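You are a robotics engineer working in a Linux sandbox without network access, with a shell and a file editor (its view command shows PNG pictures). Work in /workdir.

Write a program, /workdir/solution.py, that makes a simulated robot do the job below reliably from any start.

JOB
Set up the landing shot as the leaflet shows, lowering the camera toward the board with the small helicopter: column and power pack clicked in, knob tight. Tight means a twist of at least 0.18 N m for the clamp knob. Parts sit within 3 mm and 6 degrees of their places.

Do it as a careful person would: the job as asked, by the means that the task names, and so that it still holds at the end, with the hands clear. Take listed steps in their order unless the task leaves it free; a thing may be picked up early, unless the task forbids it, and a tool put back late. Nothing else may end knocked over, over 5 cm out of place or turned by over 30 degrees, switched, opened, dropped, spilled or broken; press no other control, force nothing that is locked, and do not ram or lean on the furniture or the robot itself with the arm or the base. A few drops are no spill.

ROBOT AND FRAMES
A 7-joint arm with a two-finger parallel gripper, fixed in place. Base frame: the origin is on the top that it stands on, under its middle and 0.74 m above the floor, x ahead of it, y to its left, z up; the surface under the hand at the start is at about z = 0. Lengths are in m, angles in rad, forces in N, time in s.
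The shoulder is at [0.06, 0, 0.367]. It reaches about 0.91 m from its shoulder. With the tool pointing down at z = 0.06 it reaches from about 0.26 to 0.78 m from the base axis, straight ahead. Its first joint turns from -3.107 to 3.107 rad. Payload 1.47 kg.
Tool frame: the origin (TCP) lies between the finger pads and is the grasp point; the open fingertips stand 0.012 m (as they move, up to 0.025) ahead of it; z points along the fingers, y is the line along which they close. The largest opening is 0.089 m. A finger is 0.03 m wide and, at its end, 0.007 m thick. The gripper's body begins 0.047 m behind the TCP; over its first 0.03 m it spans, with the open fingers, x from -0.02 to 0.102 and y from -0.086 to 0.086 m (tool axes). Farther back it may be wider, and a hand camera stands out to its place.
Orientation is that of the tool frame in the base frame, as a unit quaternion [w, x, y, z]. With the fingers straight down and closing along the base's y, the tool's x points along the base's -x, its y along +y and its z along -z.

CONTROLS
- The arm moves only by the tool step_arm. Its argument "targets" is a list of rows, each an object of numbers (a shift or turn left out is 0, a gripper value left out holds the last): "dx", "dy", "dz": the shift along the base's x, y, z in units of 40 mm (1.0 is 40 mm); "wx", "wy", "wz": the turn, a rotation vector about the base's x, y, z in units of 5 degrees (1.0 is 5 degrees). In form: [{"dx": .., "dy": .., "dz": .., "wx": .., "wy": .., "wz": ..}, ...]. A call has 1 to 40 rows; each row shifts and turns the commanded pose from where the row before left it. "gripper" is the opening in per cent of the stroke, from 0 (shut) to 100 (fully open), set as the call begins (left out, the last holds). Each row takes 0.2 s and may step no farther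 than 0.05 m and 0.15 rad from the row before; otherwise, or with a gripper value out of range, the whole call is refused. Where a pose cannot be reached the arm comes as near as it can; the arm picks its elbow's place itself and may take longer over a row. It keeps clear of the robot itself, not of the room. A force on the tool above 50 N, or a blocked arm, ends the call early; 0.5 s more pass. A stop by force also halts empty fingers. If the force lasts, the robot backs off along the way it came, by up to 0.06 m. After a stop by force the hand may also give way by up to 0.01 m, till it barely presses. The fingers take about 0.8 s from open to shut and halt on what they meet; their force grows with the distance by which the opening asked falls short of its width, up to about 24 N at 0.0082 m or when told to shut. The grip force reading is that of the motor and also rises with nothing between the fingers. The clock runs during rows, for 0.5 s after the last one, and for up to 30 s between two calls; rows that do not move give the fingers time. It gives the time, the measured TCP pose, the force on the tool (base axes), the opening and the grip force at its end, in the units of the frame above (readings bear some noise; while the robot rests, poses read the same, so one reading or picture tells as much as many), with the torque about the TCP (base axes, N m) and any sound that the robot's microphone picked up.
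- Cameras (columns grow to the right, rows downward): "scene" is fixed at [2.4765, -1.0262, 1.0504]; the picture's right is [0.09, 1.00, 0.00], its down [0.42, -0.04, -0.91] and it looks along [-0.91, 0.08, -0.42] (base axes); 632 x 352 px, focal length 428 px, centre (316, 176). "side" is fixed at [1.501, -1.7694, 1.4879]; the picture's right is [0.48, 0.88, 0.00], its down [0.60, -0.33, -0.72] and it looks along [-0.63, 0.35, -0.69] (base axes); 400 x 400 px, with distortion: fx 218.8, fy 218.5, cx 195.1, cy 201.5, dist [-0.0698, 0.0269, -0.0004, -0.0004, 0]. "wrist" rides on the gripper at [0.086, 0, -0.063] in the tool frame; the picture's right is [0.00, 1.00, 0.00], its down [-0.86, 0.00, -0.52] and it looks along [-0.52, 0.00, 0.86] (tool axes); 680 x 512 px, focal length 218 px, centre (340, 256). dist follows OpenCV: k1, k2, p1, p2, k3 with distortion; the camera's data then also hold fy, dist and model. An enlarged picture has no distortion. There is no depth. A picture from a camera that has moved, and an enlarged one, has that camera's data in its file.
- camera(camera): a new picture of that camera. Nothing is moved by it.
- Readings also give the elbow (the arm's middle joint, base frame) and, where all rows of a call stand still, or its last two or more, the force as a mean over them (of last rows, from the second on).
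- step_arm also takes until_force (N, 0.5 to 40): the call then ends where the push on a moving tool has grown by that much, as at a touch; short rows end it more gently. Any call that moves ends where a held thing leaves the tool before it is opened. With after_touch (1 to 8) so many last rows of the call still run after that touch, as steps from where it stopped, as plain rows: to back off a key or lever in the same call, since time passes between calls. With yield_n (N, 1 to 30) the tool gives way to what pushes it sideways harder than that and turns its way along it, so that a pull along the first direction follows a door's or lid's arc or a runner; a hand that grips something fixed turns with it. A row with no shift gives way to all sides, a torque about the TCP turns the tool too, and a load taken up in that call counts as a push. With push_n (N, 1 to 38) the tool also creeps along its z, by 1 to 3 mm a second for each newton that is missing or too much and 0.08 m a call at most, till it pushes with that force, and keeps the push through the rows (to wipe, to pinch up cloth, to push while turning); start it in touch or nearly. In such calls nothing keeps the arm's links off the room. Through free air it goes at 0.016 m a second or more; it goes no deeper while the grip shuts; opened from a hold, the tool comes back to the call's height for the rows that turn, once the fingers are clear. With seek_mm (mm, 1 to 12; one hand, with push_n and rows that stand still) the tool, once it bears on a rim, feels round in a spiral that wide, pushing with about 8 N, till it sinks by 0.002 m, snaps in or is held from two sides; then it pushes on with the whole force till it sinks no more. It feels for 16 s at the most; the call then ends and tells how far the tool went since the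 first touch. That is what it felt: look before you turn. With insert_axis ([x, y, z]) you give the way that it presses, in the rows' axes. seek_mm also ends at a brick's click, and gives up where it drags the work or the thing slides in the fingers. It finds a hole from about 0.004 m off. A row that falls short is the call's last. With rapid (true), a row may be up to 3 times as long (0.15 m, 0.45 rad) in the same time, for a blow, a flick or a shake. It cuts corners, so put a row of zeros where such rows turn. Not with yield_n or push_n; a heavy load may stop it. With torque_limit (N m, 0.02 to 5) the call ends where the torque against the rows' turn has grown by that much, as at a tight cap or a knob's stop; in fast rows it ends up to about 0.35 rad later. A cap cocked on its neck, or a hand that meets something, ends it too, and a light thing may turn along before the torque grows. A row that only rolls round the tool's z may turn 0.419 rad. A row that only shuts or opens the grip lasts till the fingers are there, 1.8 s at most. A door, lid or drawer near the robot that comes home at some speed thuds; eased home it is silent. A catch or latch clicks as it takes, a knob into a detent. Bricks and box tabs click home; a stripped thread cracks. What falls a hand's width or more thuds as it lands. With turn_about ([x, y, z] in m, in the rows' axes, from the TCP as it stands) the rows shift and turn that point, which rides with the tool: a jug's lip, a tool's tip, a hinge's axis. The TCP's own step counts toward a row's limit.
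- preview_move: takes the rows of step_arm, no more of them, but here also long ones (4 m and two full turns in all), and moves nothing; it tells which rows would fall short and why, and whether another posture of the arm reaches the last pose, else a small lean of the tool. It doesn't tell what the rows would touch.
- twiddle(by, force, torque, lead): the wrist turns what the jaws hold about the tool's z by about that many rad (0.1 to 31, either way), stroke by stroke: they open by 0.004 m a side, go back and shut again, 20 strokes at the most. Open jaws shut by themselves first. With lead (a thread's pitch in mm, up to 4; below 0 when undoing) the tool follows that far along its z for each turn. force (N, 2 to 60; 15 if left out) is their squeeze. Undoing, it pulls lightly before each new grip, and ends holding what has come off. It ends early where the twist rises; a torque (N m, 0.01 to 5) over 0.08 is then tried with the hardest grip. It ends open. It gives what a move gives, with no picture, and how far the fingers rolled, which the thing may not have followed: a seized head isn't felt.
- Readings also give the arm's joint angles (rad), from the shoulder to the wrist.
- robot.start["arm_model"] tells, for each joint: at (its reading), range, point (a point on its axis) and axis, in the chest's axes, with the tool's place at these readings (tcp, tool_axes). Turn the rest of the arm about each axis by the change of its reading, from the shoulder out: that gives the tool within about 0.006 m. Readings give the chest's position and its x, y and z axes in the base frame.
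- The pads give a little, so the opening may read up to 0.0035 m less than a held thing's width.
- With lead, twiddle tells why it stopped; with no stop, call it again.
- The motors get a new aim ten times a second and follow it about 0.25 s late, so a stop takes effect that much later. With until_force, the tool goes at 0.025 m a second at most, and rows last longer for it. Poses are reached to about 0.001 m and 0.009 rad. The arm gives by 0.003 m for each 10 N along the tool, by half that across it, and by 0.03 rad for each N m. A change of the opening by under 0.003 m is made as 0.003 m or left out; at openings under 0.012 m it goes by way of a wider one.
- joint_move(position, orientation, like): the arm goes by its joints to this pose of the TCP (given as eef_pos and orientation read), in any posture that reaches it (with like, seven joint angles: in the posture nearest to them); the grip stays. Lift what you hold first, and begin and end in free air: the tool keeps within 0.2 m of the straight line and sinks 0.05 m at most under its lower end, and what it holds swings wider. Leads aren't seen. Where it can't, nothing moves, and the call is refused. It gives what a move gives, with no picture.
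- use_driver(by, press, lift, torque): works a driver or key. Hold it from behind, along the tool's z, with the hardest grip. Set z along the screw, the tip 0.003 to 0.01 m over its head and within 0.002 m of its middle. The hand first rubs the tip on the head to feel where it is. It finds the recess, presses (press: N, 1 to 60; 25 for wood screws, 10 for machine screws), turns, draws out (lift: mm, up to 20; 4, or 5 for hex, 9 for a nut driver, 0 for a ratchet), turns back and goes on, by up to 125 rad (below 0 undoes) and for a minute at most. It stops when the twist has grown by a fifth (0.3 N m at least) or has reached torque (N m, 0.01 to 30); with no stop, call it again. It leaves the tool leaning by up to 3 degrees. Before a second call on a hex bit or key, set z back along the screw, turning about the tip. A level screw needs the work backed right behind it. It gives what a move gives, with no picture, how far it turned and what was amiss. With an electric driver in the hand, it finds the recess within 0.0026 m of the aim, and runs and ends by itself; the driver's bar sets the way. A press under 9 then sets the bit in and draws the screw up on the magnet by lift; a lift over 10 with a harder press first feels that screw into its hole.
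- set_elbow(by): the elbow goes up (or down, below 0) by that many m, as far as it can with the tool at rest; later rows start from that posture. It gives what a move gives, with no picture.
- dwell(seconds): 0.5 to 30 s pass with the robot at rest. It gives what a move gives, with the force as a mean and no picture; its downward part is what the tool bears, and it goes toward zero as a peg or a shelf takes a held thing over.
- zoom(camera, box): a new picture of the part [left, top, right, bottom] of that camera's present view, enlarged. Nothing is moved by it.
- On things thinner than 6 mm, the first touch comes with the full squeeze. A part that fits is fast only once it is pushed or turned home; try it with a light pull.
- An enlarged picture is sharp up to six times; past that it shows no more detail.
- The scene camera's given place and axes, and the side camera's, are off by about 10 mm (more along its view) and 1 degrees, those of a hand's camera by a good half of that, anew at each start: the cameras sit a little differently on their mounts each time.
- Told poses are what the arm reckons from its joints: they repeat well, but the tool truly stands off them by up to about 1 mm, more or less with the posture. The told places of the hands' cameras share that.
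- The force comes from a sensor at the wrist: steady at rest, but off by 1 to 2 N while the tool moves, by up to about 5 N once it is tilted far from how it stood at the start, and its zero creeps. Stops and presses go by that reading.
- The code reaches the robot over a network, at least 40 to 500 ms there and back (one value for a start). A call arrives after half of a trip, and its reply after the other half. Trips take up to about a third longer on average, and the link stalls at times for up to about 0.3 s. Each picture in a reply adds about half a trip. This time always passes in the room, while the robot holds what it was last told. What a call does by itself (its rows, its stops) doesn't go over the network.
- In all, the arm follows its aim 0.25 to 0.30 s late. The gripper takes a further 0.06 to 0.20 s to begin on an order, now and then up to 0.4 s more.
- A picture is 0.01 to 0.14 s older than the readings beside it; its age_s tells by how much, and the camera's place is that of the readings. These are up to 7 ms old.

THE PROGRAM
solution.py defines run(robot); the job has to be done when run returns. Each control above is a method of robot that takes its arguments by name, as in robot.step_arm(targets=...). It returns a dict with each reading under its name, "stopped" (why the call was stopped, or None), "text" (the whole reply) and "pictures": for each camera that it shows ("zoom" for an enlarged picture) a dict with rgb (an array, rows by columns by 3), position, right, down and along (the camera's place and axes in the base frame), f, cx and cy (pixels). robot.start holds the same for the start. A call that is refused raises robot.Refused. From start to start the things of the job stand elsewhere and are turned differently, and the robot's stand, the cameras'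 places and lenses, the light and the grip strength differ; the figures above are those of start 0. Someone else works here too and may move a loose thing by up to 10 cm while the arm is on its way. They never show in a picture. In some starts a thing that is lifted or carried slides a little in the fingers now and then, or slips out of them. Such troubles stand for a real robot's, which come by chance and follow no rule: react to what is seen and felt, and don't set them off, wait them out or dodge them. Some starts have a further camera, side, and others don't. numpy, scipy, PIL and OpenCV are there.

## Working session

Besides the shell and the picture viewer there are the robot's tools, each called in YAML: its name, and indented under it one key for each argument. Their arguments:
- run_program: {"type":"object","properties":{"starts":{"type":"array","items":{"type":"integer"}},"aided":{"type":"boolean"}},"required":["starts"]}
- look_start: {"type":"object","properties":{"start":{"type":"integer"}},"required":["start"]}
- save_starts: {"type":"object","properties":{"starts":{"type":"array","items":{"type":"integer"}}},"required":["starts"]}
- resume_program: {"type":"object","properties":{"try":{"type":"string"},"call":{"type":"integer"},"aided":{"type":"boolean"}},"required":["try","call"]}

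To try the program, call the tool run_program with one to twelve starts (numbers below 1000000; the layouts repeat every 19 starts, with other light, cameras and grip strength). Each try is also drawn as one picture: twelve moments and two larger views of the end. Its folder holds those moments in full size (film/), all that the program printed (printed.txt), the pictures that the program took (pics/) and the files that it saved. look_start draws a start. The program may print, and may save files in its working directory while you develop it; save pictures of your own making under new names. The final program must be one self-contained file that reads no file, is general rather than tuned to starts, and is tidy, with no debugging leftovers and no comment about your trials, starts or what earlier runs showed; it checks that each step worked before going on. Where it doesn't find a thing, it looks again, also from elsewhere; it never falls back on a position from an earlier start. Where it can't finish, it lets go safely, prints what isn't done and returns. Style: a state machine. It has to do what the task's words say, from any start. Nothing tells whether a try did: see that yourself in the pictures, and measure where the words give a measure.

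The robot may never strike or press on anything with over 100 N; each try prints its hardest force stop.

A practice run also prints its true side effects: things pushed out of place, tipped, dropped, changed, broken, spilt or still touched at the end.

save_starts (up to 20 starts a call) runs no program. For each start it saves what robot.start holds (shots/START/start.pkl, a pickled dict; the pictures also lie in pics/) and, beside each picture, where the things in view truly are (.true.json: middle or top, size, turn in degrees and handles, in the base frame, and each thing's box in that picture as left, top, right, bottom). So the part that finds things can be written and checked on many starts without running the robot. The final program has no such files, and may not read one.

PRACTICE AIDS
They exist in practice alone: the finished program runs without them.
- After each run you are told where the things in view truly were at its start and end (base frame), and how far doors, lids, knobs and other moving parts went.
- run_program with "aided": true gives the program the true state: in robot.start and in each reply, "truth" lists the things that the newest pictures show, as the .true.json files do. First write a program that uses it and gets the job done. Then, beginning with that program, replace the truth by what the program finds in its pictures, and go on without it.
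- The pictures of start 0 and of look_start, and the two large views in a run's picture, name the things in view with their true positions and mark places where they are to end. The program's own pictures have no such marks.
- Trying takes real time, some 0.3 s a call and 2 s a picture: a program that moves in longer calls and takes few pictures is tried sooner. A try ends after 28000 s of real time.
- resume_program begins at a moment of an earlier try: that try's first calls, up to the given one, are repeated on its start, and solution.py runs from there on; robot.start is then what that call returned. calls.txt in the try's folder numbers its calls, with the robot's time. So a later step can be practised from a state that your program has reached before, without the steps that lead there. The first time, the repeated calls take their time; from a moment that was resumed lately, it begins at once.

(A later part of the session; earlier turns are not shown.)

run_program:
  starts: [9,10,11,12,13]
  aided: true

```text
start 9: the program ran to its end; ended at 797 s after 367 calls; force stops 0; side effects: none; picture: runs/029_start9/film.png
truly, at the start (base frame, m): black boulder middle [0.59, 0.28, 0.015], turned -108.0 degrees; white boulder middle [0.47, 0.399, 0.015], turned -62.0 degrees; small helicopter middle [0.731, 0.237, 0.035], turned 136.0 degrees; camera bracket middle [0.464, -0.29, 0.009], turned 62.0 degrees; ring lamp middle [0.31, -0.133, 0.017], turned -25.0 degrees; descent camera middle [0.309, 0.094, 0.038], turned 105.0 degrees; column middle [0.414, 0.359, 0.015], turned 141.0 degrees; power pack middle [0.261, 0.038, 0.01], turned 66.0 degrees
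truly, at the end (base frame, m): black boulder middle [0.543, 0.189, 0.033], turned -135.0 degrees; white boulder middle [0.458, 0.026, 0.033], turned -135.0 degrees; small helicopter middle [0.492, 0.117, 0.053], turned 45.0 degrees; camera bracket middle [0.524, 0.084, 0.167], turned -135.0 degrees; ring lamp middle [0.493, 0.117, 0.171], turned 19.0 degrees; descent camera middle [0.493, 0.118, 0.194], turned 45.0 degrees; column middle [0.566, 0.042, 0.104], turned -135.0 degrees; clamp knob middle [0.566, 0.042, 0.185], turned -52.0 degrees; power pack middle [0.493, 0.118, 0.235], turned 45.0 degrees; camera rig leaflet middle [0.678, -0.094, 0.133], turned -131.0 degrees
The landing shot is set up.
end t 792.8 calls 364 cpu 116 troubles 0

start 10: the program ran to its end; ended at 1013 s after 444 calls; force stops 1, the hardest at 50 N; side effects: none; picture: runs/029_start10/film.png
truly, at the start (base frame, m): black boulder middle [0.239, 0.193, 0.015], turned 4.0 degrees; white boulder middle [0.272, -0.018, 0.015], turned 76.0 degrees; small helicopter middle [0.163, 0.318, 0.035], turned -178.0 degrees; camera bracket middle [0.713, 0.017, 0.009], turned -14.0 degrees; ring lamp middle [0.786, 0.343, 0.017], turned -138.0 degrees; descent camera middle [0.894, -0.014, 0.038], turned -120.0 degrees; column middle [0.308, 0.245, 0.015], turned -94.0 degrees; clamp knob middle [0.768, 0.155, 0.009], turned -5.0 degrees; power pack middle [0.493, -0.044, 0.01], turned -18.0 degrees; camera rig leaflet middle [0.503, 0.464, 0.133], turned 2.0 degrees
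truly, at the end (base frame, m): black boulder middle [0.434, 0.15, 0.033], turned 0.0 degrees; white boulder middle [0.608, 0.204, 0.033], turned 0.0 degrees; small helicopter middle [0.52, 0.165, 0.053], turned 180.0 degrees; camera bracket middle [0.52, 0.211, 0.167], turned 0.0 degrees; ring lamp middle [0.521, 0.165, 0.171], turned -17.0 degrees; descent camera middle [0.52, 0.165, 0.194], turned -177.0 degrees; column middle [0.52, 0.27, 0.104], turned 180.0 degrees; clamp knob middle [0.52, 0.27, 0.185], turned 143.0 degrees; power pack middle [0.52, 0.165, 0.235], turned -177.0 degrees; camera rig leaflet middle [0.503, 0.464, 0.133], turned 2.0 degrees
pick: the arm was stopped: stopped in row 6: the held thing left the tool; the commanded pose is now the measured one
pick: the arm was stopped: stopped in row 6: the held thing left the tool; the commanded pose is now the measured one
The landing shot is set up.
end t 1008.2 calls 438 cpu 149 troubles 2

start 11: the program ran to its end; ended at 448 s after 193 calls; force stops 0; side effects: none; picture: runs/029_start11/film.png
truly, at the start (base frame, m): black boulder middle [0.616, -0.357, 0.015], turned 174.0 degrees; white boulder middle [0.733, -0.293, 0.015], turned 169.0 degrees; small helicopter middle [0.55, -0.454, 0.035], turned 67.0 degrees; camera bracket middle [0.236, -0.164, 0.009], turned -127.0 degrees; ring lamp middle [0.407, 0.01, 0.017], turned 83.0 degrees; descent camera middle [0.306, -0.081, 0.038], turned -45.0 degrees; column middle [0.621, -0.207, 0.015], turned 101.0 degrees; clamp knob middle [0.196, -0.232, 0.009], turned -145.0 degrees; power pack middle [0.461, -0.124, 0.01], turned 112.0 degrees; camera rig leaflet middle [0.259, -0.49, 0.133], turned 135.0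 degrees
truly, at the end (base frame, m): black boulder middle [0.543, -0.331, 0.033], turned 134.0 degrees; white boulder middle [0.38, -0.245, 0.033], turned 137.0 degrees; small helicopter middle [0.47, -0.28, 0.053], turned -45.0 degrees; camera bracket middle [0.236, -0.164, 0.009], turned -127.0 degrees; ring lamp middle [0.407, 0.01, 0.017], turned 83.0 degrees; descent camera middle [0.306, -0.081, 0.038], turned -45.0 degrees; column middle [0.396, -0.354, 0.105], turned 135.0 degrees; clamp knob middle [0.196, -0.232, 0.009], turned -145.0 degrees; power pack middle [0.461, -0.124, 0.01], turned 112.0 degrees; camera rig leaflet middle [0.259, -0.49, 0.133], turned 135.0 degrees
pick: the arm was stopped: stopped in row 5: the held thing left the tool; the commanded pose is now the measured one
press: no clear way for the arm
choose: no clear way for the arm
choose: no clear way for the arm
choose: no clear way for the arm
choose: no clear way for the arm
choose: no clear way for the arm
choose: no clear way for the arm
choose: no clear way for the arm
choose: no clear way for the arm
choose: no clear way for the arm
choose: no clear way for the arm
choose: no clear way for the arm
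choose: no clear way for the arm
choose: no clear way for the arm
choose: no clear way for the arm
choose: no clear way for the arm
choose: no clear way for the arm
choose: no clear way for the arm
choose: no clear way for the arm
choose: no clear way for the arm
choose: no clear way for the arm
choose: no clear way for the arm
choose: no clear way for the arm
choose: no clear way for the arm
choose: no clear way for the arm
choose: no clear way for the arm
choose: no clear way for the arm
choose: no clear way for the arm
choose: no clear way for the arm
Not done: column, bracket, knob, lamp, camera, power pack
end t 447.5 calls 193 cpu 225 troubles 30

start 12: the program ran to its end; ended at 950 s after 424 calls; force stops 0; side effects: none; picture: runs/029_start12/film.png
truly, at the start (base frame, m): black boulder middle [0.659, 0.075, 0.015], turned -167.0 degrees; white boulder middle [0.779, -0.038, 0.015], turned -122.0 degrees; small helicopter middle [0.645, -0.022, 0.035], turned -175.0 degrees; camera bracket middle [0.243, -0.22, 0.009], turned -88.0 degrees; ring lamp middle [0.206, -0.085, 0.017], turned -27.0 degrees; descent camera middle [0.323, -0.114, 0.038], turned -52.0 degrees; column middle [0.754, -0.289, 0.015], turned 103.0 degrees
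truly, at the end (base frame, m): black boulder middle [0.568, -0.099, 0.033], turned 180.0 degrees; white boulder middle [0.393, -0.155, 0.033], turned 179.0 degrees; small helicopter middle [0.48, -0.115, 0.053], turned 180.0 degrees; camera bracket middle [0.48, -0.161, 0.167], turned 180.0 degrees; ring lamp middle [0.48, -0.115, 0.171], turned 106.0 degrees; descent camera middle [0.48, -0.115, 0.194], turned 0.0 degrees; column middle [0.48, -0.22, 0.104], turned 0.0 degrees; clamp knob middle [0.48, -0.22, 0.185], turned -6.0 degrees; power pack middle [0.48, -0.115, 0.235], turned 0.0 degrees; camera rig leaflet middle [0.462, -0.382, 0.133], turned -178.0 degrees
pick: the fingers missed the bracket
The landing shot is set up.
end t 944.4 calls 416 cpu 135 troubles 1

start 13: the program ran to its end; ended at 766 s after 388 calls; force stops 0; side effects: none; picture: runs/029_start13/film.png
truly, at the start (base frame, m): white boulder middle [0.07, 0.237, 0.015], turned 86.0 degrees; small helicopter middle [0.323, 0.1, 0.035], turned -91.0 degrees; camera bracket middle [0.786, 0.172, 0.009], turned 41.0 degrees; ring lamp middle [0.481, 0.07, 0.017], turned 107.0 degrees; descent camera middle [0.6, 0.209, 0.038], turned 49.0 degrees; column middle [0.107, 0.336, 0.015], turned -17.0 degrees; clamp knob middle [0.49, 0.004, 0.009], turned 95.0 degrees; power pack middle [0.621, 0.484, 0.01], turned -113.0 degrees; camera rig leaflet middle [0.289, 0.525, 0.133], turned -3.0 degrees
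truly, at the end (base frame, m): black boulder middle [0.283, 0.25, 0.033], turned 1.0 degrees; white boulder middle [0.457, 0.305, 0.033], turned -1.0 degrees; small helicopter middle [0.371, 0.265, 0.053], turned 0.0 degrees; camera bracket middle [0.37, 0.311, 0.167], turned 0.0 degrees; ring lamp middle [0.371, 0.266, 0.171], turned 148.0 degrees; descent camera middle [0.371, 0.266, 0.194], turned -1.0 degrees; column middle [0.37, 0.37, 0.104], turned 0.0 degrees; clamp knob middle [0.37, 0.37, 0.185], turned 139.0 degrees; power pack middle [0.371, 0.266, 0.235], turned 180.0 degrees; camera rig leaflet middle [0.289, 0.525, 0.133], turned -3.0 degrees
The landing shot is set up.
end t 764.2 calls 388 cpu 129 troubles 0
```

```bash
cd /workdir; grep -n -B8 -A3 "TROUBLE" runs/029_start10/trace.txt | cut -c1-210; grep -n -B4 -A3 "50 N\|force on the tool" runs/029_start10/trace.txt | cut -c1-260; echo; grep -n -B9 -A6 "TROUBLE" runs/029_start12/trace.txt | cut -c1-210
```

```text
149-  locate v050_approach_helicopter helicopter 0.75 err [-1.1 -0.1 -0.3] 179.9
150-== pick_helicopter t 201.2 call 114 cpu 40
151-   #115 step_arm 1 [-1.6  0.3  0.1]  -> [179.7 318.9 132.7] F [0.2 0.3 0.1] T [-60.  30.  10.] w 51.7 
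152-  locate v051_pick_helicopter helicopter 0.74 err [-0.4  0.3 -0.2] -0.3
153-   #118 step_arm 1 [0.7 0.3 0.1]  -> [179.8 318.8 132.7] F [0.4 0.4 0.1] T [-50.  60.  10.] w 51.7 
154-   #119 step_arm 11 [-14.2  -0.4 -53.1] {'until_force': 5} -> [166.  318.4  80.2] F [-0.1 -0.2  0.1] T [ 30. -30.   0.] w 51.7 
155-   #120 step_arm 1 [0 0 0] {'gripper': 0.0} -> [165.9 318.4  80.4] F [-0.1 -0.2  0.3] T [ 10. -40.  10.] w 29.9 
156-   #121 step_arm 8 [ 0.   0.  87.5]  -> [166.  318.1 136.1] F [ 0.1  0.1 -0.5] T [-20.  40.   0.] w 0.0 stopped in row 6: the held thing left the tool; the commanded pose is now the measured one
157:  TROUBLE the arm was stopped: stopped in row 6: the held thing left the tool; the commanded pose is now the measured one
158-== recover_helicopter t 212.1 call 121 cpu 40
159-   #122 step_arm 3 [0 0 0]  -> [165.9 318.  136. ] F [ 0.2  0.3 -0.1] T [-30.  30.  10.] w 0.0 
160-== survey_helicopter t 213.5 call 122 cpu 40
--
412-  locate v109_approach_camera camera 0.86 err [ 0.1  0.9 -0.1] 0.2
413-== pick_camera t 789.3 call 318 cpu 114
414-   #319 step_arm 1 [ 1.2  1.  -1.9]  -> [853.   10.3 108.8] F [0. 0. 0.] T [  0. -20. -10.] w 66.0 stops so far: 1, the hardest at 50 N
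415-  locate v110_pick_camera camera 0.87 err [-0.9  0.1 -0.3] 0.1
416-   #322 step_arm 1 [-0.9 -0.7 -0.1]  -> [851.8   9.4 108.5] F [ 0.2 -0.1  0.2] T [ 10.  20. -10.] w 66.0 stops so far: 1, the hardest at 50 N
417-   #323 step_arm 11 [ 33.8 -19.3 -38.8] {'until_force': 5} -> [886.6  -9.9  70.8] F [ 0.4 -0.2  0.2] T [ 30.  50. -20.] w 66.0 stops so far: 1, the hardest at 50 N
418-   #324 step_arm 1 [0 0 0] {'gripper': 0.0} -> [886.5 -10.   70.5] F [ 0.4 -0.2  0.3] T [20. 10. 20.] w 43.9 stops so far: 1, the hardest at 50 N
419-   #325 step_arm 8 [ 0.  0. 87.]  -> [886.8  -9.9 135.2] F [ 0.5 -0.3  0. ] T [ 30.  40. -20.] w 0.0 stops so far: 1, the hardest at 50 N | stopped in row 6: the held thing left the tool; the commanded pose
420:  TROUBLE the arm was stopped: stopped in row 6: the held thing left the tool; the commanded pose is now the measured one
421-== recover_camera t 801.7 call 325 cpu 115
422-   #326 step_arm 3 [0 0 0]  -> [886.7 -10.2 135.1] F [ 0.1 -0.3  0.1] T [50.  0. 30.] w 0.0 stops so far: 1, the hardest at 50 N
423-== survey_camera t 803.2 call 326 cpu 115
249-   #191 step_arm 8 [0 0 0] {'push_n': 11} -> [520.8 271.3 215.5] F [-1.4 -0.7 10.8] T [-100.   80.    0.] w 0.0 
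250-   #192 step_arm 8 [0 0 0] {'push_n': 14} -> [521.  271.7 215.3] F [-2.8 -1.4 13.8] T [-90. 100. -10.] w 0.0 
251-   #193 step_arm 8 [0 0 0] {'push_n': 17} -> [521.1 272.1 215.3] F [-4.3 -1.8 16.7] T [-140.  140.  -10.] w 0.0 
252-   #194 step_arm 8 [0 0 0] {'push_n': 20} -> [521.2 272.1 215.5] F [-5.9 -2.2 19.9] T [-150.  190.  -20.] w 0.0 
253:   #195 step_arm 8 [0 0 0] {'push_n': 23} -> [520.5 271.2 214.8] F [-6.8 -2.9 21.9] T [20. 20.  0.] w 0.0 heard: snap | stops so far: 1, the hardest at 50 N | stopped in row 3: the force on the tool passed its limit at 50 N (the readings are from after the
254:   #196 step_arm 7 [-1.6 -1.1 54. ]  -> [519.5 270.5 268.1] F [ 0.2  0.  -0.1] T [-10.  30.   0.] w 0.0 stops so far: 1, the hardest at 50 N
255-== check_column t 360.8 call 196 cpu 66
256-   #197 swing [519.4 270.2 348.6] [0.53, 0.2, -0.0, 1.74, 0.0, 1.21, -0.25] off 0.01
257-   #198 swing [478.4 199.9 210.4] [0.3, 0.12, -0.04, 2.35, 0.94, 0.75, -0.48] off 0.02
--
260-  seat v073_check_column sup 0.94 change [-1.  -1.3 -0.5] -0.0
261-  placed column 0.75 off [-0.1  0.2  1.1] [0.1 0.1 0.1] err [ 0.3 -0.3  1.1] 179.9 tilt 0
262-== choose_column t 369.2 call 201 cpu 66
263-== approach_bracket t 369.2 call 201 cpu 73
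264:   #202 step_arm 1 [0 0 0] {'gripper': 56.982} -> [518.  145.2 151.5] F [0.1 0.4 0.1] T [-20.  40.   0.] w 50.7 stops so far: 1, the hardest at 50 N
265-   #203 swing [517.6 145.9 232.2] [-0.04, 0.25, 0.0, 2.19, 1.07, 1.1, -2.33] off 0.01
266-   #204 swing [726.4  74.7 108. ] [0.13, 0.96, -0.03, 1.23, 0.03, 0.94, 1.92] off 0.03
267-  locate v075_approach_bracket bracket 0.8 err [ 0.3 -0.6  0.6] -0.1
268-== pick_bracket t 384.9 call 206 cpu 73
269:   #207 step_arm 2 [  1.1  -0.7 -22.1]  -> [728.1  73.9  86.2] F [0.1 0.5 0. ] T [-90.  10. -10.] w 50.7 stops so far: 1, the hardest at 50 N
270-  locate v076_pick_bracket bracket 0.81 err [ 0.9 -0.7  1.3] -0.1
271:   #210 step_arm 1 [ 0.5 -0.3  0.5]  -> [727.6  74.2  85.8] F [ 0.3  0.1 -0.2] T [-20.  50.   0.] w 50.7 stops so far: 1, the hardest at 50 N
272:   #211 step_arm 11 [  0.1  -0.2 -54.9] {'until_force': 5} -> [728.3  72.7  30.9] F [0.5 0.2 0.4] T [-30.  70.   0.] w 50.7 stops so far: 1, the hardest at 50 N
273:   #212 step_arm 1 [0 0 0] {'gripper': 0.0} -> [728.2  72.8  30.8] F [0.4 0.3 0.5] T [-70.  90. -20.] w 28.6 stops so far: 1, the hardest at 50 N
274:   #213 step_arm 8 [ 0.   0.  85.4]  -> [727.9  73.2 116.8] F [ 0.1  0.1 -1.5] T [60.  0.  0.] w 28.6 stops so far: 1, the hardest at 50 N
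275-== carry_bracket t 398.6 call 213 cpu 74
276-  held v077_carry_bracket sup 0.8 0.8 2 change [ 0.2  0.2 -0.4] [-0.1  0.  -0.2] err [-0.4  0.   0.8] -0.3
277-   #215 swing [520.  268.7 330.7] [0.48, 0.2, 0.05, 1.78, -0.01, 1.15, 2.1] off 0.05
278-   #216 swing [520.7 268.4 251.3] [0.48, 0.28, 0.05, 1.91, -0.02, 0.94, 2.11] off 0.05
279-== align_bracket t 402.4 call 216 cpu 74
280-  held v078_align_bracket sup 0.82 0.82 2 change [ 0.   1.2 -0.5] [ 3.8 -0.1  0.1] err [0.7 0.3 0.8] -0.1
281-  seat v078_align_bracket sup 0.0 
282:   #218 step_arm 3 [  0.    0.8 -21.4]  -> [520.5 270.1 229.1] F [ 0.4 -0.2 -1.3] T [110.  60.   0.] w 28.6 stops so far: 1, the hardest at 50 N
283-  held v079_align_bracket sup 0.82 0.83 2 change [-0. -0.  0.] [0. 0. 0.] err [-0.3  0.2  0.8] 0.2
284-  seat v079_align_bracket sup 0.0 
285:   #220 step_arm 1 [-0.  -0.1  0.1]  -> [520.5 269.9 229.3] F [ 0.5 -0.3 -1.4] T [120.  70.   0.] w 28.6 stops so far: 1, the hardest at 50 N
286-== seat_bracket t 406.1 call 220 cpu 75
287:   #221 step_arm 23 [  0.    0.  -44.9] {'until_force': 5} -> [520.3 269.8 200.5] F [ 0.6  0.6 -1.3] T [-20. 100.   0.] w 28.6 stops so far: 1, the hardest at 50 N | stopped in row 17: touch
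288-  left 11.0
289:   #222 step_arm 3 [0 0 0] {'push_n': 8, 'seek_mm': 3, 'insert_axis': [0, 0, -1]} -> [520.6 270.2 189. ] F [0.5 0.1 6.1] T [ 40.   0. -40.] w 28.6 the tool went since the first touch: [0.0001, 0.0006, -0.0001] | stops so far: 1, the hardest at 50 N
290-== release_bracket t 428.5 call 222 cpu 75
291:   #223 step_arm 1 [0 0 0] {'gripper': 58.671} -> [520.5 270.2 189. ] F [0.2 0.1 0.2] T [-50.  40.   0.] w 52.0 stops so far: 1, the hardest at 50 N
292:   #224 step_arm 7 [ 0.1  4.4 54.8]  -> [520.5 274.  239.9] F [ 0.   0.  -0.1] T [0. 0. 0.] w 52.0 stops so far: 1, the hardest at 50 N
293-== check_bracket t 433.2 call 224 cpu 75
294-   #225 swing [520.7 273.6 320.9] [0.58, 0.26, -0.01, 1.72, -0.06, 1.2, 2.15] off 0.0
295-   #226 swing [479.8 284.2 273.1] [0.76, 0.51, 0.04, 1.54, -0.42, 1.55, 0.9] off 0.03
--
298-  seat v081_check_bracket sup 0.72 change [-0.2  0.9 -0.1] -0.0
299-  placed bracket 0.77 off [0.1 0.2 0.8] [ 3.5 -0.   0. ] err [ 0.5 -0.5  1.2] -0.0 tilt 3
300-== choose_bracket t 442.4 call 229 cpu 75
301-== approach_knob t 442.4 call 229 cpu 91
302:   #230 step_arm 1 [0 0 0] {'gripper': 60.811} -> [560.4 282.1 275.2] F [0.1 0.1 0.3] T [  0.  10. -20.] w 55.1 stops so far: 1, the hardest at 50 N
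303-   #231 swing [748.3 149.5 109.7] [0.22, 0.91, -0.01, 1.41, 0.05, 0.56, -0.11] off 0.02
304-  locate v083_approach_knob knob 0.88 err [-0.5 -0.5  0.1] -67.6
305-== pick_knob t 464.2 call 233 cpu 91
306:   #234 step_arm 2 [ -0.1  -1.4 -25.7]  -> [748. 149.  85.] F [0.  0.1 0.3] T [-10.  10. -10.] w 55.1 stops so far: 1, the hardest at 50 N
307-  locate v084_pick_knob knob 0.86 err [-0.2  0.4  0.2] -68.8
308:   #237 step_arm 1 [ 0.3  0.9 -0. ]  -> [748.7 150.2  84.7] F [0.3 0.  0.1] T [ 0. 50.  0.] w 55.1 stops so far: 1, the hardest at 50 N
309:   #238 step_arm 12 [ 13.6   3.9 -53.2] {'until_force': 5} -> [762.1 153.9  31.8] F [ 0.1 -0.1  0.5] T [10. 30. 10.] w 55.1 stops so far: 1, the hardest at 50 N
310:   #239 step_arm 1 [0 0 0] {'gripper': 0.0} -> [761.6 153.   31.3] F [ 0.2 -0.1  0. ] T [40. 10. 10.] w 31.6 stops so far: 1, the hardest at 50 N
311:   #240 step_arm 8 [ 0.   0.  86.6]  -> [761.1 153.1 118. ] F [ 0.1 -0.1 -0.4] T [10. 20.  0.] w 31.6 stops so far: 1, the hardest at 50 N
312-== carry_knob t 475.5 call 240 cpu 91
313-  held v085_carry_knob sup 0.87 0.88 2 change [-0.3 -0.5  0. ] [-0.2  0.6  0. ] err [-0.9 -0.  -0. ] -69.7
314-   #242 swing [ 451.6 -156.6  118.5] [-0.5, 0.34, 0.04, 2.26, 0.28, 0.74, -2.51] off 0.03
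315-== set_down_knob t 479.8 call 242 cpu 91
316-  held v086_set_down_knob sup 0.89 0.9 2 change [ 0.  -0.1  0. ] [-0.1 -0.   0. ] err [-0.2 -0.5  0.5] -69.1
317:   #244 step_arm 3 [  0.   0. -57.]  -> [ 452.2 -156.3   60.8] F [0.2 0.1 0. ] T [-40.  40.  10.] w 31.6 stops so far: 1, the hardest at 50 N
318:   #245 step_arm 18 [  0.   0. -35.] {'until_force': 3} -> [ 452.2 -156.3   31.2] F [ 0.  -0.1  0.3] T [10. 10.  0.] w 31.6 stops so far: 1, the hardest at 50 N | stopped in row 18: touch
319-  left 0.3
320:   #246 step_arm 1 [0 0 0] {'gripper': 62.05} -> [ 452.1 -156.3   31.2] F [0.  0.1 0. ] T [0. 0. 0.] w 55.8 stops so far: 1, the hardest at 50 N
321:   #247 step_arm 7 [  3.7 -14.   53.1]  -> [ 455.8 -170.7   85. ] F [-0.3  0.4  0.1] T [-60. -50. -10.] w 55.8 stops so far: 1, the hardest at 50 N
322:   #248 step_arm 3 [ 0.   0.  25.5]  -> [ 454.9 -170.1  109.9] F [0.  0.3 0. ] T [-40.  10.   0.] w 55.8 stops so far: 1, the hardest at 50 N
323-== choose_knob t 491.3 call 248 cpu 91
324-   #249 swing [ 449.9 -149.1  143.9] [-0.29, 0.33, -0.04, 2.16, -0.1, 0.94, -0.26] off 0.03
325-   #251 swing [ 489.5 -109.6  131.5] [-0.19, 0.43, -0.04, 2.05, -0.06, 0.96, 1.4] off 0.04
--
328-== approach_knob t 503.6 call 254 cpu 104
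329-   #255 swing [ 450.7 -149.7  106.8] [0.31, 0.36, -0.63, 2.42, 0.47, 0.48, -0.19] off 0.04
330-  locate v091_approach_knob knob 0.89 err [ 0.2 -0.2  0.8] 155.0
331-== pick_knob t 519.7 call 257 cpu 105
332:   #258 step_arm 1 [ -0.4   0.2 -19.3]  -> [ 450.5 -149.7   87.8] F [0.  0.  0.2] T [  0. -10.  10.] w 55.8 stops so far: 1, the hardest at 50 N
333-  locate v092_pick_knob knob 0.87 err [ 0.4 -0.6  0.7] 156.1
334:   #261 step_arm 1 [ 0.1 -0.4 -0.2]  -> [ 450.2 -149.4   87.9] F [-0.1 -0.3  0.1] T [ 50. -20.   0.] w 55.8 stops so far: 1, the hardest at 50 N
335:   #262 step_arm 12 [  0.   -0.1 -55.1] {'until_force': 5} -> [ 450.8 -149.3   32.5] F [ 0.2 -0.1  0.5] T [20. 30. 10.] w 55.8 stops so far: 1, the hardest at 50 N
336:   #263 step_arm 1 [0 0 0] {'gripper': 0.0} -> [ 450.8 -149.3   32.7] F [ 0.2 -0.3  0.7] T [40. 40.  0.] w 31.6 stops so far: 1, the hardest at 50 N
337:   #264 step_arm 8 [ 0.   0.  86.6]  -> [ 449.9 -149.7  118.1] F [ 0.3 -0.1  0. ] T [10. 50.  0.] w 31.6 stops so far: 1, the hardest at 50 N
338-== carry_knob t 530.9 call 264 cpu 105
339-  held v093_carry_knob sup 0.82 0.85 2 change [-0.6  1.  -0.3] [ 0.4  0.5 -0. ] err [-1.1  0.9 -0.3] 156.0
340-   #266 swing [ 449.1 -149.1  198.4] [0.44, 0.05, -0.81, 2.41, 0.05, 0.7, 0.11] off 0.05
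--
342-   #268 swing [521.1 269.4 255.1] [0.54, 0.28, -0.01, 1.9, 0.01, 0.95, -0.26] off 0.01
343-== align_knob t 537.9 call 268 cpu 105
344-  held v094_align_knob sup 0.77 0.81 2 change [-0.2 -0.2 -0.3] [ 1.2 -1.  -0. ] err [-0.9 -0.6 -0.6] 155.8
345-  seat v094_align_knob sup 0.71 change [-0.5  0.1 -0.4] -0.3
346:   #270 step_arm 3 [  0.3   1.  -22.1]  -> [521.9 270.3 232.3] F [ 0.  -0.1  0.3] T [10.  0. 10.] w 31.6 stops so far: 1, the hardest at 50 N
347-  held v095_align_knob sup 0.82 0.82 2 change [-0.1  0.1 -0. ] [0. 0. 0.] err [-1.5 -1.1 -0.4] 156.0
348-  seat v095_align_knob sup 0.71 change [-0.4  0.3 -0.4] 0.0
349:   #272 step_arm 1 [-0.   0.2 -0.1]  -> [521.9 270.2 232.4] F [ 0.1 -0.2  0.1] T [30. 10. 10.] w 31.6 stops so far: 1, the hardest at 50 N
350-== seat_knob t 541.6 call 272 cpu 105
351:   #273 step_arm 11 [  0.    0.  -20.1] {'until_force': 5} -> [521.7 270.5 221.3] F [-0.4  0.1  0.9] T [-30.  50.   0.] w 31.6 stops so far: 1, the hardest at 50 N | stopped in row 9: touch
352-  left 4.3
353:   #274 step_arm 3 [0 0 0] {'push_n': 8, 'seek_mm': 3, 'insert_axis': [0, 0, -1]} -> [520.8 270.4 216.2] F [-1.5 -0.4  7.4] T [ 10. 120.  30.] w 31.6 the tool went since the first touch: [-0.0012, -0.0002, -0.0049] | stops so far: 1, the hardest at 50 N | 
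354-== tighten_knob t 552.2 call 274 cpu 105
355:   #275 twiddle 0 [0 0 0] {'by': 20, 'force': 15, 'torque': 0.26, 'lead': 1.25} -> [521.2 270.3 212.7] F [ 0.3 -0.   0.2] T [10. 40.  0.] w 47.3 stops so far: 1, the hardest at 50 N | fingers rolled: 18.85 | strokes: 7
356:   #276 twiddle 0 [0 0 0] {'by': 20, 'force': 15, 'torque': 0.26, 'lead': 1.25} -> [520.5 269.6 209.8] F [0.3 0.3 0.1] T [-50.  40.   0.] w 47.3 stops so far: 1, the hardest at 50 N | fingers rolled: 15.708 | strokes: 6
357:   #277 twiddle 0 [0 0 0] {'by': 20, 'force': 15, 'torque': 0.26, 'lead': 1.25} -> [520.7 270.2 209.2] F [0.3 0.  0.1] T [10. 70.  0.] w 47.3 stops so far: 1, the hardest at 50 N | fingers rolled: 3.194 | strokes: 4 | stopped: the twist at the wrist rose t
358:   #278 step_arm 1 [0 0 0] {'gripper': 79.73} -> [520.7 270.2 209.1] F [ 0.3 -0.1  0. ] T [-10.  70.   0.] w 71.1 stops so far: 1, the hardest at 50 N
359:   #279 step_arm 7 [ 1.5  0.5 55. ]  -> [522.3 270.8 264.5] F [ 0.3  0.4 -0.2] T [-70.  50.  10.] w 71.1 stops so far: 1, the hardest at 50 N
360-== check_knob t 718.8 call 279 cpu 105
361-   #280 swing [480.1 197.7 293.5] [0.04, -0.04, 0.18, 2.29, 0.78, 0.92, -0.28] off 0.14
362-  seat v096_check_knob sup 0.58 change [-0.7 -0.5 -0.2] 0.1
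--
367-  placed bracket 0.54 off [ 0.5 -1.6  2.3] [ 2.   0.5 -0.3] err [ 0.5 -2.1  1.3] -0.4 tilt 0
368-  placed knob 0.89 off [-0.9  1.  -2.3] [-0.4  0.4  0.4] err [ 0.2 -1.6  1. ] -143.0 tilt 0
369-== choose_knob t 725.4 call 285 cpu 106
370-== approach_lamp t 725.4 call 285 cpu 111
371:   #286 step_arm 1 [0 0 0] {'gripper': 83.333} -> [518.8 143.8 234.8] F [-0.1  0.3 -0.1] T [  0. -10. -30.] w 74.1 stops so far: 1, the hardest at 50 N
372-   #287 swing [518.9 144.8 315.9] [-0.09, 0.09, 0.03, 2.15, 0.99, 1.21, -2.15] off 0.0
373-   #288 swing [766.7 323.4 107.4] [0.39, 1.1, 0.03, 1.16, 0.43, 0.43, 2.39] off 0.04
374-  locate v101_approach_lamp lamp 0.7 err [ 0.4 -0.2  0.6] -78.4
375-== pick_lamp t 740.4 call 290 cpu 111
376:   #291 step_arm 1 [-0.1 -1.2 -7.8]  -> [766.  322.4  99.1] F [-0.1  0.1 -0.1] T [-10. -10. -30.] w 74.1 stops so far: 1, the hardest at 50 N
377-  locate v102_pick_lamp lamp 0.71 err [ 0.3 -0.4  0.9] -79.0
378:   #294 step_arm 1 [-0.1 -0.3  0.4]  -> [765.9 322.4  99.1] F [ 0.   0.3 -0.3] T [-20. -10. -40.] w 74.1 stops so far: 1, the hardest at 50 N
379:   #295 step_arm 11 [ 19.2  19.5 -47.4] {'until_force': 5} -> [784.2 341.5  52.6] F [0.7 0.3 0.1] T [-50. 100.  10.] w 74.1 stops so far: 1, the hardest at 50 N
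380:   #296 step_arm 1 [0 0 0] {'gripper': 0.0} -> [784.1 341.4  52.6] F [0.5 0.2 0.2] T [-30.  80.   0.] w 52.0 stops so far: 1, the hardest at 50 N
381:   #297 step_arm 8 [ 0.   0.  86.4]  -> [784.6 340.9 138.5] F [ 0.1 -0.2 -0.6] T [40. 10.  0.] w 52.0 stops so far: 1, the hardest at 50 N
382-== carry_lamp t 752.9 call 297 cpu 111
383-  held v103_carry_lamp sup 0.58 0.59 2 change [0.  0.9 0.2] [0.2 0.  0. ] err [ 0.8 -0.1  1. ] -86.5
384-   #299 swing [522.2 162.6 337.1] [0.2, 0.46, 0.02, 1.39, 0.23, 1.76, 0.47] off 0.02
385-   #300 swing [522.7 162.  257.1] [0.2, 0.51, 0.02, 1.54, 0.23, 1.56, 0.43] off 0.02
386-== align_lamp t 758.1 call 300 cpu 111
387-  held v104_align_lamp sup 0.6 0.6 2 change [-0.  -0.  -0.2] [0.2 0.3 0. ] err [-0.1  0.1  0.5] -86.3
388-  seat v104_align_lamp sup 0.63 change [-0.9  2.5  0.4] -0.3
389:   #302 step_arm 3 [ -1.1   2.7 -21.4]  -> [521.3 165.1 235.4] F [ 0.   0.1 -0.8] T [ 0. 20. 10.] w 52.0 stops so far: 1, the hardest at 50 N
390-  held v105_align_lamp sup 0.61 0.61 2 change [ 0.3 -0.1  0.1] [-0.2 -0.3 -0. ] err [ 0.  -0.2  0.9] -86.4
391-  seat v105_align_lamp sup 0.58 change [-0.5  2.1  0.9] -1.7
392:   #304 step_arm 1 [ 0.5 -0.5  0.4]  -> [521.8 164.  235.6] F [ 0.4  0.1 -0.5] T [-20.  50.  10.] w 52.0 stops so far: 1, the hardest at 50 N
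393-== seat_lamp t 762.1 call 304 cpu 112
394:   #305 step_arm 18 [  0.    0.  -34.9] {'until_force': 5} -> [522.7 164.4 206.5] F [0.1 0.  0.2] T [20. 10.  0.] w 52.0 stops so far: 1, the hardest at 50 N | stopped in row 18: touch
395-  left 0.4
396-== release_lamp t 766.6 call 305 cpu 112
397:   #306 step_arm 1 [0 0 0] {'gripper': 85.023} -> [522.7 164.4 206.4] F [ 0.  -0.  -0.1] T [  0. -10.  10.] w 76.2 stops so far: 1, the hardest at 50 N
398:   #307 step_arm 7 [26.6 -7.1 47.6]  -> [548.6 157.4 254.1] F [ 0.4 -0.1 -0.1] T [ 0. 60.  0.] w 76.2 stops so far: 1, the hardest at 50 N
399-== check_lamp t 770.5 call 307 cpu 112
400-   #308 swing [547.9 156.2 332.6] [0.18, 0.56, 0.02, 1.25, 0.22, 1.8, 0.47] off 0.01
401-   #309 swing [479.5 239.3 276.5] [0.73, 0.39, 0.0, 1.7, -0.44, 1.48, 0.87] off 0.0
--
404-  seat v107_check_lamp sup 0.75 change [ 0.5  2.2 -0.1] 0.9
405-  placed lamp 0.71 off [ 0.  -1.  -0.2] [-1.   0.1  0. ] err [ 0.1 -2.5 -0.5] 18.6 tilt 0
406-== choose_lamp t 779.1 call 312 cpu 112
407-== approach_camera t 779.1 call 312 cpu 114
408:   #313 step_arm 1 [0 0 0] {'gripper': 74.324} -> [559.6 236.9 277.6] F [0.1 0.1 0.3] T [ 10.   0. -10.] w 66.0 stops so far: 1, the hardest at 50 N
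409-   #314 swing [713.6 161.  166.1] [0.55, 0.86, -0.3, 1.33, -0.18, 0.92, -0.82] off 0.04
410-   #315 swing [852.1   9.  191.2] [0.55, 1.13, -0.73, 1.29, 0.22, 0.29, 0.7] off 0.01
411-   #316 swing [852.8  10.  111.9] [0.51, 1.3, -0.71, 1.2, 0.24, 0.21, 0.77] off 0.0
412-  locate v109_approach_camera camera 0.86 err [ 0.1  0.9 -0.1] 0.2
413-== pick_camera t 789.3 call 318 cpu 114
414:   #319 step_arm 1 [ 1.2  1.  -1.9]  -> [853.   10.3 108.8] F [0. 0. 0.] T [  0. -20. -10.] w 66.0 stops so far: 1, the hardest at 50 N
415-  locate v110_pick_camera camera 0.87 err [-0.9  0.1 -0.3] 0.1
416:   #322 step_arm 1 [-0.9 -0.7 -0.1]  -> [851.8   9.4 108.5] F [ 0.2 -0.1  0.2] T [ 10.  20. -10.] w 66.0 stops so far: 1, the hardest at 50 N
417:   #323 step_arm 11 [ 33.8 -19.3 -38.8] {'until_force': 5} -> [886.6  -9.9  70.8] F [ 0.4 -0.2  0.2] T [ 30.  50. -20.] w 66.0 stops so far: 1, the hardest at 50 N
418:   #324 step_arm 1 [0 0 0] {'gripper': 0.0} -> [886.5 -10.   70.5] F [ 0.4 -0.2  0.3] T [20. 10. 20.] w 43.9 stops so far: 1, the hardest at 50 N
419:   #325 step_arm 8 [ 0.  0. 87.]  -> [886.8  -9.9 135.2] F [ 0.5 -0.3  0. ] T [ 30.  40. -20.] w 0.0 stops so far: 1, the hardest at 50 N | stopped in row 6: the held thing left the tool; the commanded pose is now the measured one
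420-  TROUBLE the arm was stopped: stopped in row 6: the held thing left the tool; the commanded pose is now the measured one
421-== recover_camera t 801.7 call 325 cpu 115
422:   #326 step_arm 3 [0 0 0]  -> [886.7 -10.2 135.1] F [ 0.1 -0.3  0.1] T [50.  0. 30.] w 0.0 stops so far: 1, the hardest at 50 N
423-== survey_camera t 803.2 call 326 cpu 115
424-   #327 swing [801.5 -25.3 329.3] [-0.03, 0.79, -0.01, 0.99, 0.02, 1.06, 1.0] off 0.01
425-  locate v112_survey_camera camera 0.15 err [-373.3 -229.   -10. ] -96.0
--
430-   #336 swing [ 807.1 -104.2  243.2] [-0.27, 0.91, 0.01, 1.08, 0.65, 0.94, 2.54] off 0.0
431-  locate v117_survey_camera camera 0.52 err [ 0.3  0.  -0.6] -179.5
432-== choose_camera t 833.6 call 337 cpu 138
433-== approach_camera t 833.6 call 337 cpu 139
434:   #338 step_arm 1 [0 0 0] {'gripper': 74.324} -> [ 807.1 -104.1  243.2] F [ 0.3  0.  -0.3] T [20. 30.  0.] w 66.0 stops so far: 1, the hardest at 50 N
435-   #339 swing [854.4  22.3 192. ] [0.32, 1.02, -0.38, 1.21, -0.55, 0.4, 1.23] off 0.03
436-   #340 swing [854.9  22.4 111.8] [0.33, 1.2, -0.42, 1.12, -0.54, 0.33, 1.32] off 0.02
437-  locate v119_approach_camera camera 0.88 err [-0.3  0.7 -0.6] -179.6
438-== pick_camera t 850.8 call 342 cpu 140
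439:   #343 step_arm 1 [-0.4  0.7 -2.4]  -> [854.6  23.6 109.2] F [ 0.1 -0.3  0.1] T [40. 20. 30.] w 66.0 stops so far: 1, the hardest at 50 N
440-  locate v120_pick_camera camera 0.88 err [-0.3  0.8 -0.6] 0.4
441:   #346 step_arm 1 [-0.1 -0.  -0.1]  -> [854.4  23.7 109. ] F [ 0.2 -0.4  0.3] T [60. 20. 30.] w 66.0 stops so far: 1, the hardest at 50 N
442:   #347 step_arm 12 [ 32.6 -21.1 -39. ] {'until_force': 5} -> [886.5   1.5  71.4] F [ 0.3 -0.1  0.5] T [ 40.  60. -10.] w 66.0 stops so far: 1, the hardest at 50 N
443:   #348 step_arm 1 [0 0 0] {'gripper': 0.0} -> [886.3   1.6  70.1] F [ 0.4 -0.1  0.3] T [20. 50.  0.] w 43.9 stops so far: 1, the hardest at 50 N
444:   #349 step_arm 8 [ 0.  0. 87.]  -> [886.    1.2 157.3] F [ 0.9 -0.4 -1.5] T [ 30.  70. -30.] w 43.9 stops so far: 1, the hardest at 50 N
445-== carry_camera t 862.9 call 349 cpu 140
446-  held v121_carry_camera sup 0.89 0.9 2 change [-0.1 -0.6 -0.1] [-0.2 -0.4 -0.3] err [-1.1 -0.1 -0.5] -0.1
447-   #351 swing [519.9 170.  368.3] [0.67, 0.38, -0.02, 1.52, -0.59, 1.74, 2.28] off 0.01
448-   #352 swing [520.  170.3 287.8] [0.66, 0.45, -0.03, 1.65, -0.59, 1.57, 2.38] off 0.01
449-== align_camera t 867.4 call 352 cpu 140
450-  held v122_align_camera sup 0.85 0.88 2 change [-0.1 -1.6 -2.3] [-1.8  0.   0.1] err [ 0.2  0.7 -0.3] -0.2
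451-  seat v122_align_camera sup 0.0 
452:   #354 step_arm 3 [  0.   -0.7 -19.4]  -> [520.8 169.2 268.2] F [ 0.2  0.3 -1. ] T [  0. -10. -20.] w 43.9 stops so far: 1, the hardest at 50 N
453-  held v123_align_camera sup 0.86 0.9 2 change [-0.  0.  0.] [0. 0. 0.] err [0.8 1.  0.8] -0.3
454-  seat v123_align_camera sup 0.0 
455:   #356 step_arm 1 [-0.2  0.1  0. ]  -> [520.7 169.2 268.5] F [ 0.3  0.3 -1. ] T [  0.   0. -30.] w 43.9 stops so far: 1, the hardest at 50 N
456-== seat_camera t 871.1 call 356 cpu 141
457:   #357 step_arm 23 [  0.   0. -45.] {'until_force': 5} -> [520.3 170.9 258.6] F [ 0.   1.1 -0.5] T [110. -10. -10.] w 43.9 stops so far: 1, the hardest at 50 N | stopped in row 8: touch
458-  left 30.2
459:   #358 step_arm 3 [0 0 0] {'push_n': 8, 'seek_mm': 3, 'insert_axis': [0, 0, -1]} -> [519.8 173.8 229.2] F [-0.   0.8  5.7] T [200.  90. -50.] w 43.9 the tool went since the first touch: [-0.0006, 0.0021, -0.0001] | stops so far: 1, the hardest at 50 N
460-== release_camera t 894.2 call 358 cpu 141
461:   #359 step_arm 1 [0 0 0] {'gripper': 75.901} -> [519.7 173.8 229.2] F [ 0.5 -0.3  0.4] T [ 40.   0. -20.] w 67.3 stops so far: 1, the hardest at 50 N
462:   #360 step_arm 7 [-1.9 37.8 39.9]  -> [517.2 210.2 265.5] F [ 0.2 -0.2  0.2] T [ 40. -10. -20.] w 67.3 stops so far: 1, the hardest at 50 N
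463-== check_camera t 898.8 call 360 cpu 141
464-   #361 swing [480.5 235.4 298.6] [0.72, 0.37, 0.01, 1.68, -0.44, 1.53, 0.84] off 0.01
465-  seat v124_check_camera sup 0.7 change [-0.2  2.3  0.3] 0.0
--
467-  seat v125_check_camera sup 0.7 change [0.2 2.4 0.1] -0.0
468-  placed camera 0.7 off [0.3 2.  0.8] [ 0.7 -0.1  3.1] err [ 0.4 -1.2 -0.2] 179.7 tilt 0
469-== choose_camera t 907.1 call 364 cpu 141
470-== approach_power-pack t 907.1 call 364 cpu 143
471:   #365 step_arm 1 [0 0 0] {'gripper': 58.559} -> [560.2 233.6 300. ] F [0.  0.2 0.1] T [-20. -20.  10.] w 52.4 stops so far: 1, the hardest at 50 N
472-   #366 swing [561.1 233.3 461.1] [0.65, 0.67, 0.03, 0.76, -0.54, 2.05, -2.63] off 0.01
473-   #367 swing [487.4 -56.3 188.5] [0.7, 0.15, -0.83, 2.36, 0.17, 0.69, 1.63] off 0.06
474-   #368 swing [486.8 -56.3 107.8] [0.56, 0.39, -0.64, 2.37, 0.49, 0.51, 1.4] off 0.02
475-  locate v127_approach_power-pack power pack 1.19 err [-0.2  0.5  0.8] tilt 89/90
476-== pick_power-pack t 919.7 call 370 cpu 143
477:   #371 step_arm 2 [  2.   -0.6 -25. ]  -> [488.4 -57.   82.3] F [0.6 0.1 0.3] T [-20.  90.   0.] w 52.4 stops so far: 1, the hardest at 50 N
478-  locate v128_pick_power-pack power pack 1.26 err [-0.2  0.4  0.8] tilt 91/90
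479:   #374 step_arm 1 [-0.5 -1.4 -0.1]  -> [488.7 -57.6  82.7] F [0.3 0.2 0.2] T [-40.  30. -10.] w 52.4 stops so far: 1, the hardest at 50 N
480:   #375 step_arm 12 [  0.1   0.7 -55. ] {'until_force': 5} -> [488.3 -57.1  27.5] F [ 0.3 -0.1  0.6] T [-10.  50.   0.] w 52.4 stops so far: 1, the hardest at 50 N
481:   #376 step_arm 1 [0 0 0] {'gripper': 0.0} -> [488.5 -56.9  28.1] F [-0.1  0.   0.1] T [-30. -20.   0.] w 29.9 stops so far: 1, the hardest at 50 N
482:   #377 step_arm 8 [ 0.  0. 87.]  -> [487.6 -57.4 114.7] F [ 0.1 -0.2 -0.2] T [20. 10.  0.] w 29.9 stops so far: 1, the hardest at 50 N
483-== carry_power-pack t 932.0 call 377 cpu 144
484-  held v129_carry_power-pack sup 0.87 0.91 2 change [ 0.5  1.  -0.1] [ 0.9 -0.2 -0.1] err [-0.7  0.9  0.1] 
485-   #379 swing [487.5 -57.1 274.9] [0.67, -0.09, -0.8, 2.27, -0.05, 0.94, 1.78] off 0.13
--
489-   #382 swing [521.6 145.2 289.1] [-0.28, 0.52, 0.05, 2.04, 1.32, 1.71, -2.57] off 0.01
490-== align_power-pack t 942.9 call 382 cpu 144
491-  held v130_align_power-pack sup 0.78 0.95 13 change [-0.1 -0.  -1.8] [4.  0.2 0. ] err [-0.3 -1.7 -0.2] 179.6
492-  seat v130_align_power-pack sup 0.7 change [-0.4  0.5 -0.3] -0.1
493:   #384 step_arm 3 [ -0.4   2.6 -19.3]  -> [521.9 148.3 269.9] F [ 0.   0.2 -0.5] T [ 60.   0. -30.] w 29.9 stops so far: 1, the hardest at 50 N
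494-  held v131_align_power-pack sup 0.98 0.98 2 change [-0.  0.  0.] [ 0.  0. -0.] err [ 0.  -1.7 -0.5] 179.6
495-  seat v131_align_power-pack sup 0.66 change [-0.1  0.2 -0.2] -0.1
496:   #386 step_arm 1 [-0.  -0.3 -0.1]  -> [521.9 148.3 270.1] F [ 0.1  0.3 -0.5] T [60.  0.  0.] w 29.9 stops so far: 1, the hardest at 50 N
497-== seat_power-pack t 946.8 call 386 cpu 144
498:   #387 step_arm 10 [  0.    0.  -18.1] {'until_force': 5} -> [521.4 147.4 259.3] F [-0.1 -0.1  1.3] T [110.  10.  10.] w 29.9 stops so far: 1, the hardest at 50 N | stopped in row 9: touch
499-  left 2.8
500-== release_power-pack t 949.4 call 387 cpu 144
501:   #388 step_arm 1 [0 0 0] {'gripper': 60.135} -> [521.4 147.4 259.4] F [ 0.2 -0.1  0.1] T [100.   0.  10.] w 54.1 stops so far: 1, the hardest at 50 N
502:   #389 step_arm 7 [  2.4 -54.9   3. ]  -> [522.9  92.9 262.1] F [ 0.2  0.2 -0.6] T [120.  10.   0.] w 54.1 stops so far: 1, the hardest at 50 N
503-== press_power-pack t 953.0 call 389 cpu 144
504-   #390 swing [523.2  92.7 342.6] [-0.35, 0.4, 0.0, 2.0, 1.24, 1.78, -2.45] off 0.01
505-   #391 swing [520.3 163.5 408.1] [0.32, 0.03, 0.02, 1.78, 0.0, 1.34, -2.06] off 0.02
506-   #392 swing [520.  163.8 327.6] [0.32, 0.06, 0.02, 1.96, 0.0, 1.12, -2.06] off 0.03
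507:   #393 step_arm 1 [0 0 0] {'gripper': 0.0} -> [520.1 163.9 328.1] F [0.2 0.1 0.3] T [-20.  20.   0.] w 0.0 stops so far: 1, the hardest at 50 N
508:   #394 step_arm 3 [  0.   0. -43.]  -> [521.  163.4 285.9] F [ 0.  -0.3  0.1] T [40.  0. 10.] w 0.0 stops so far: 1, the hardest at 50 N
509:   #395 step_arm 7 [  0.    0.  -13.7] {'until_force': 4} -> [521.2 163.  279.5] F [-0.2 -0.6  1.7] T [-20.  10.   0.] w 0.0 stops so far: 1, the hardest at 50 N | stopped in row 6: touch
510-  left 2.8
511:   #396 step_arm 8 [0 0 0] {'push_n': 8} -> [521.1 162.9 278.4] F [-1.  -1.9  6.6] T [-20.  50.   0.] w 0.0 stops so far: 1, the hardest at 50 N
512:   #397 step_arm 8 [0 0 0] {'push_n': 11} -> [522.4 164.6 276.7] F [-1.4 -1.1  9.7] T [-10.  60.  10.] w 0.0 stops so far: 1, the hardest at 50 N
513:   #398 step_arm 8 [0 0 0] {'push_n': 14} -> [522.8 164.9 276.3] F [-2.1 -0.5 13.5] T [  0. 160.  10.] w 0.0 stops so far: 1, the hardest at 50 N
514:   #399 step_arm 8 [0 0 0] {'push_n': 17} -> [522.9 164.8 276.4] F [-2.6 -0.9 16.6] T [-10. 130.  30.] w 0.0 stops so far: 1, the hardest at 50 N
515:   #400 step_arm 8 [0 0 0] {'push_n': 20} -> [521.8 163.2 271.9] F [-5.  -3.2 18.6] T [  0. 280.  20.] w 0.0 heard: snap | stops so far: 1, the hardest at 50 N
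516:   #401 step_arm 8 [-1.6  0.4 56.3]  -> [518.9 164.9 316.3] F [ 0.2 -0.1 -0.5] T [10. 30.  0.] w 0.0 stops so far: 1, the hardest at 50 N
517-== check_power-pack t 978.1 call 401 cpu 145
518-   #402 swing [518.8 165.6 396.9] [0.3, 0.03, 0.04, 1.8, -0.0, 1.31, -2.05] off 0.01
519-   #403 swing [519.   37.2 283.7] [-0.3, 0.21, -0.0, 2.08, 0.88, 1.34, -2.3] off 0.01

202-   #157 swing [ 301.2 -218.2  107.4] [-0.7, 0.06, -0.04, 2.76, 0.0, 0.32, -0.78] off 0.04
203-  locate v056_approach_bracket bracket 0.8 err [-1.   0.4  0.8] 0.1
204-== pick_bracket t 301.0 call 159 cpu 52
205-   #160 step_arm 2 [  0.    0.6 -22.1]  -> [ 300.4 -217.3   85.8] F [-0.2 -0.1  0. ] T [ 20. -50.   0.] w 50.4 
206-  locate v057_pick_bracket bracket 0.81 err [-0.8  0.4  1. ] 0.1
207-   #163 step_arm 1 [ 0.3 -0.   0.1]  -> [ 301.5 -217.4   86. ] F [-0.5  0.2  0. ] T [-30. -90.   0.] w 50.4 
208-   #164 step_arm 12 [ -0.2  -0.  -55. ] {'until_force': 5} -> [ 301.  -216.9   30.9] F [-0.4  0.1  0. ] T [-20. -60.  10.] w 50.4 
209-   #165 step_arm 1 [0 0 0] {'gripper': 0.0} -> [ 301. -217.   31.] F [-0.3 -0.1 -0.1] T [-10. -70.  10.] w 0.0 
210-   #166 step_arm 1 [0 0 0] {'gripper': 41.216} -> [ 301.1 -217.    31. ] F [-0.3 -0.1 -0.1] T [ 10. -40.  10.] w 36.7 
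211:  TROUBLE the fingers missed the bracket
212-== recover_bracket t 313.2 call 166 cpu 53
213-   #167 step_arm 3 [0 0 0]  -> [ 301.1 -217.    31. ] F [-0.3 -0.1 -0. ] T [  0. -40.  10.] w 36.7 
214-   #168 step_arm 7 [ 0.1 -0.  55. ] {'until_force': 15} -> [ 301.2 -216.6   85.6] F [-0.4  0.2  0.1] T [-40. -70.   0.] w 36.7 
215-   #169 step_arm 2 [ 0.   0.  23.7]  -> [ 301.1 -217.7  109.3] F [-0.5  0.  -0.2] T [-10. -80.   0.] w 36.7 
216-== survey_bracket t 319.3 call 169 cpu 53
217-== choose_bracket t 319.3 call 169 cpu 53
```

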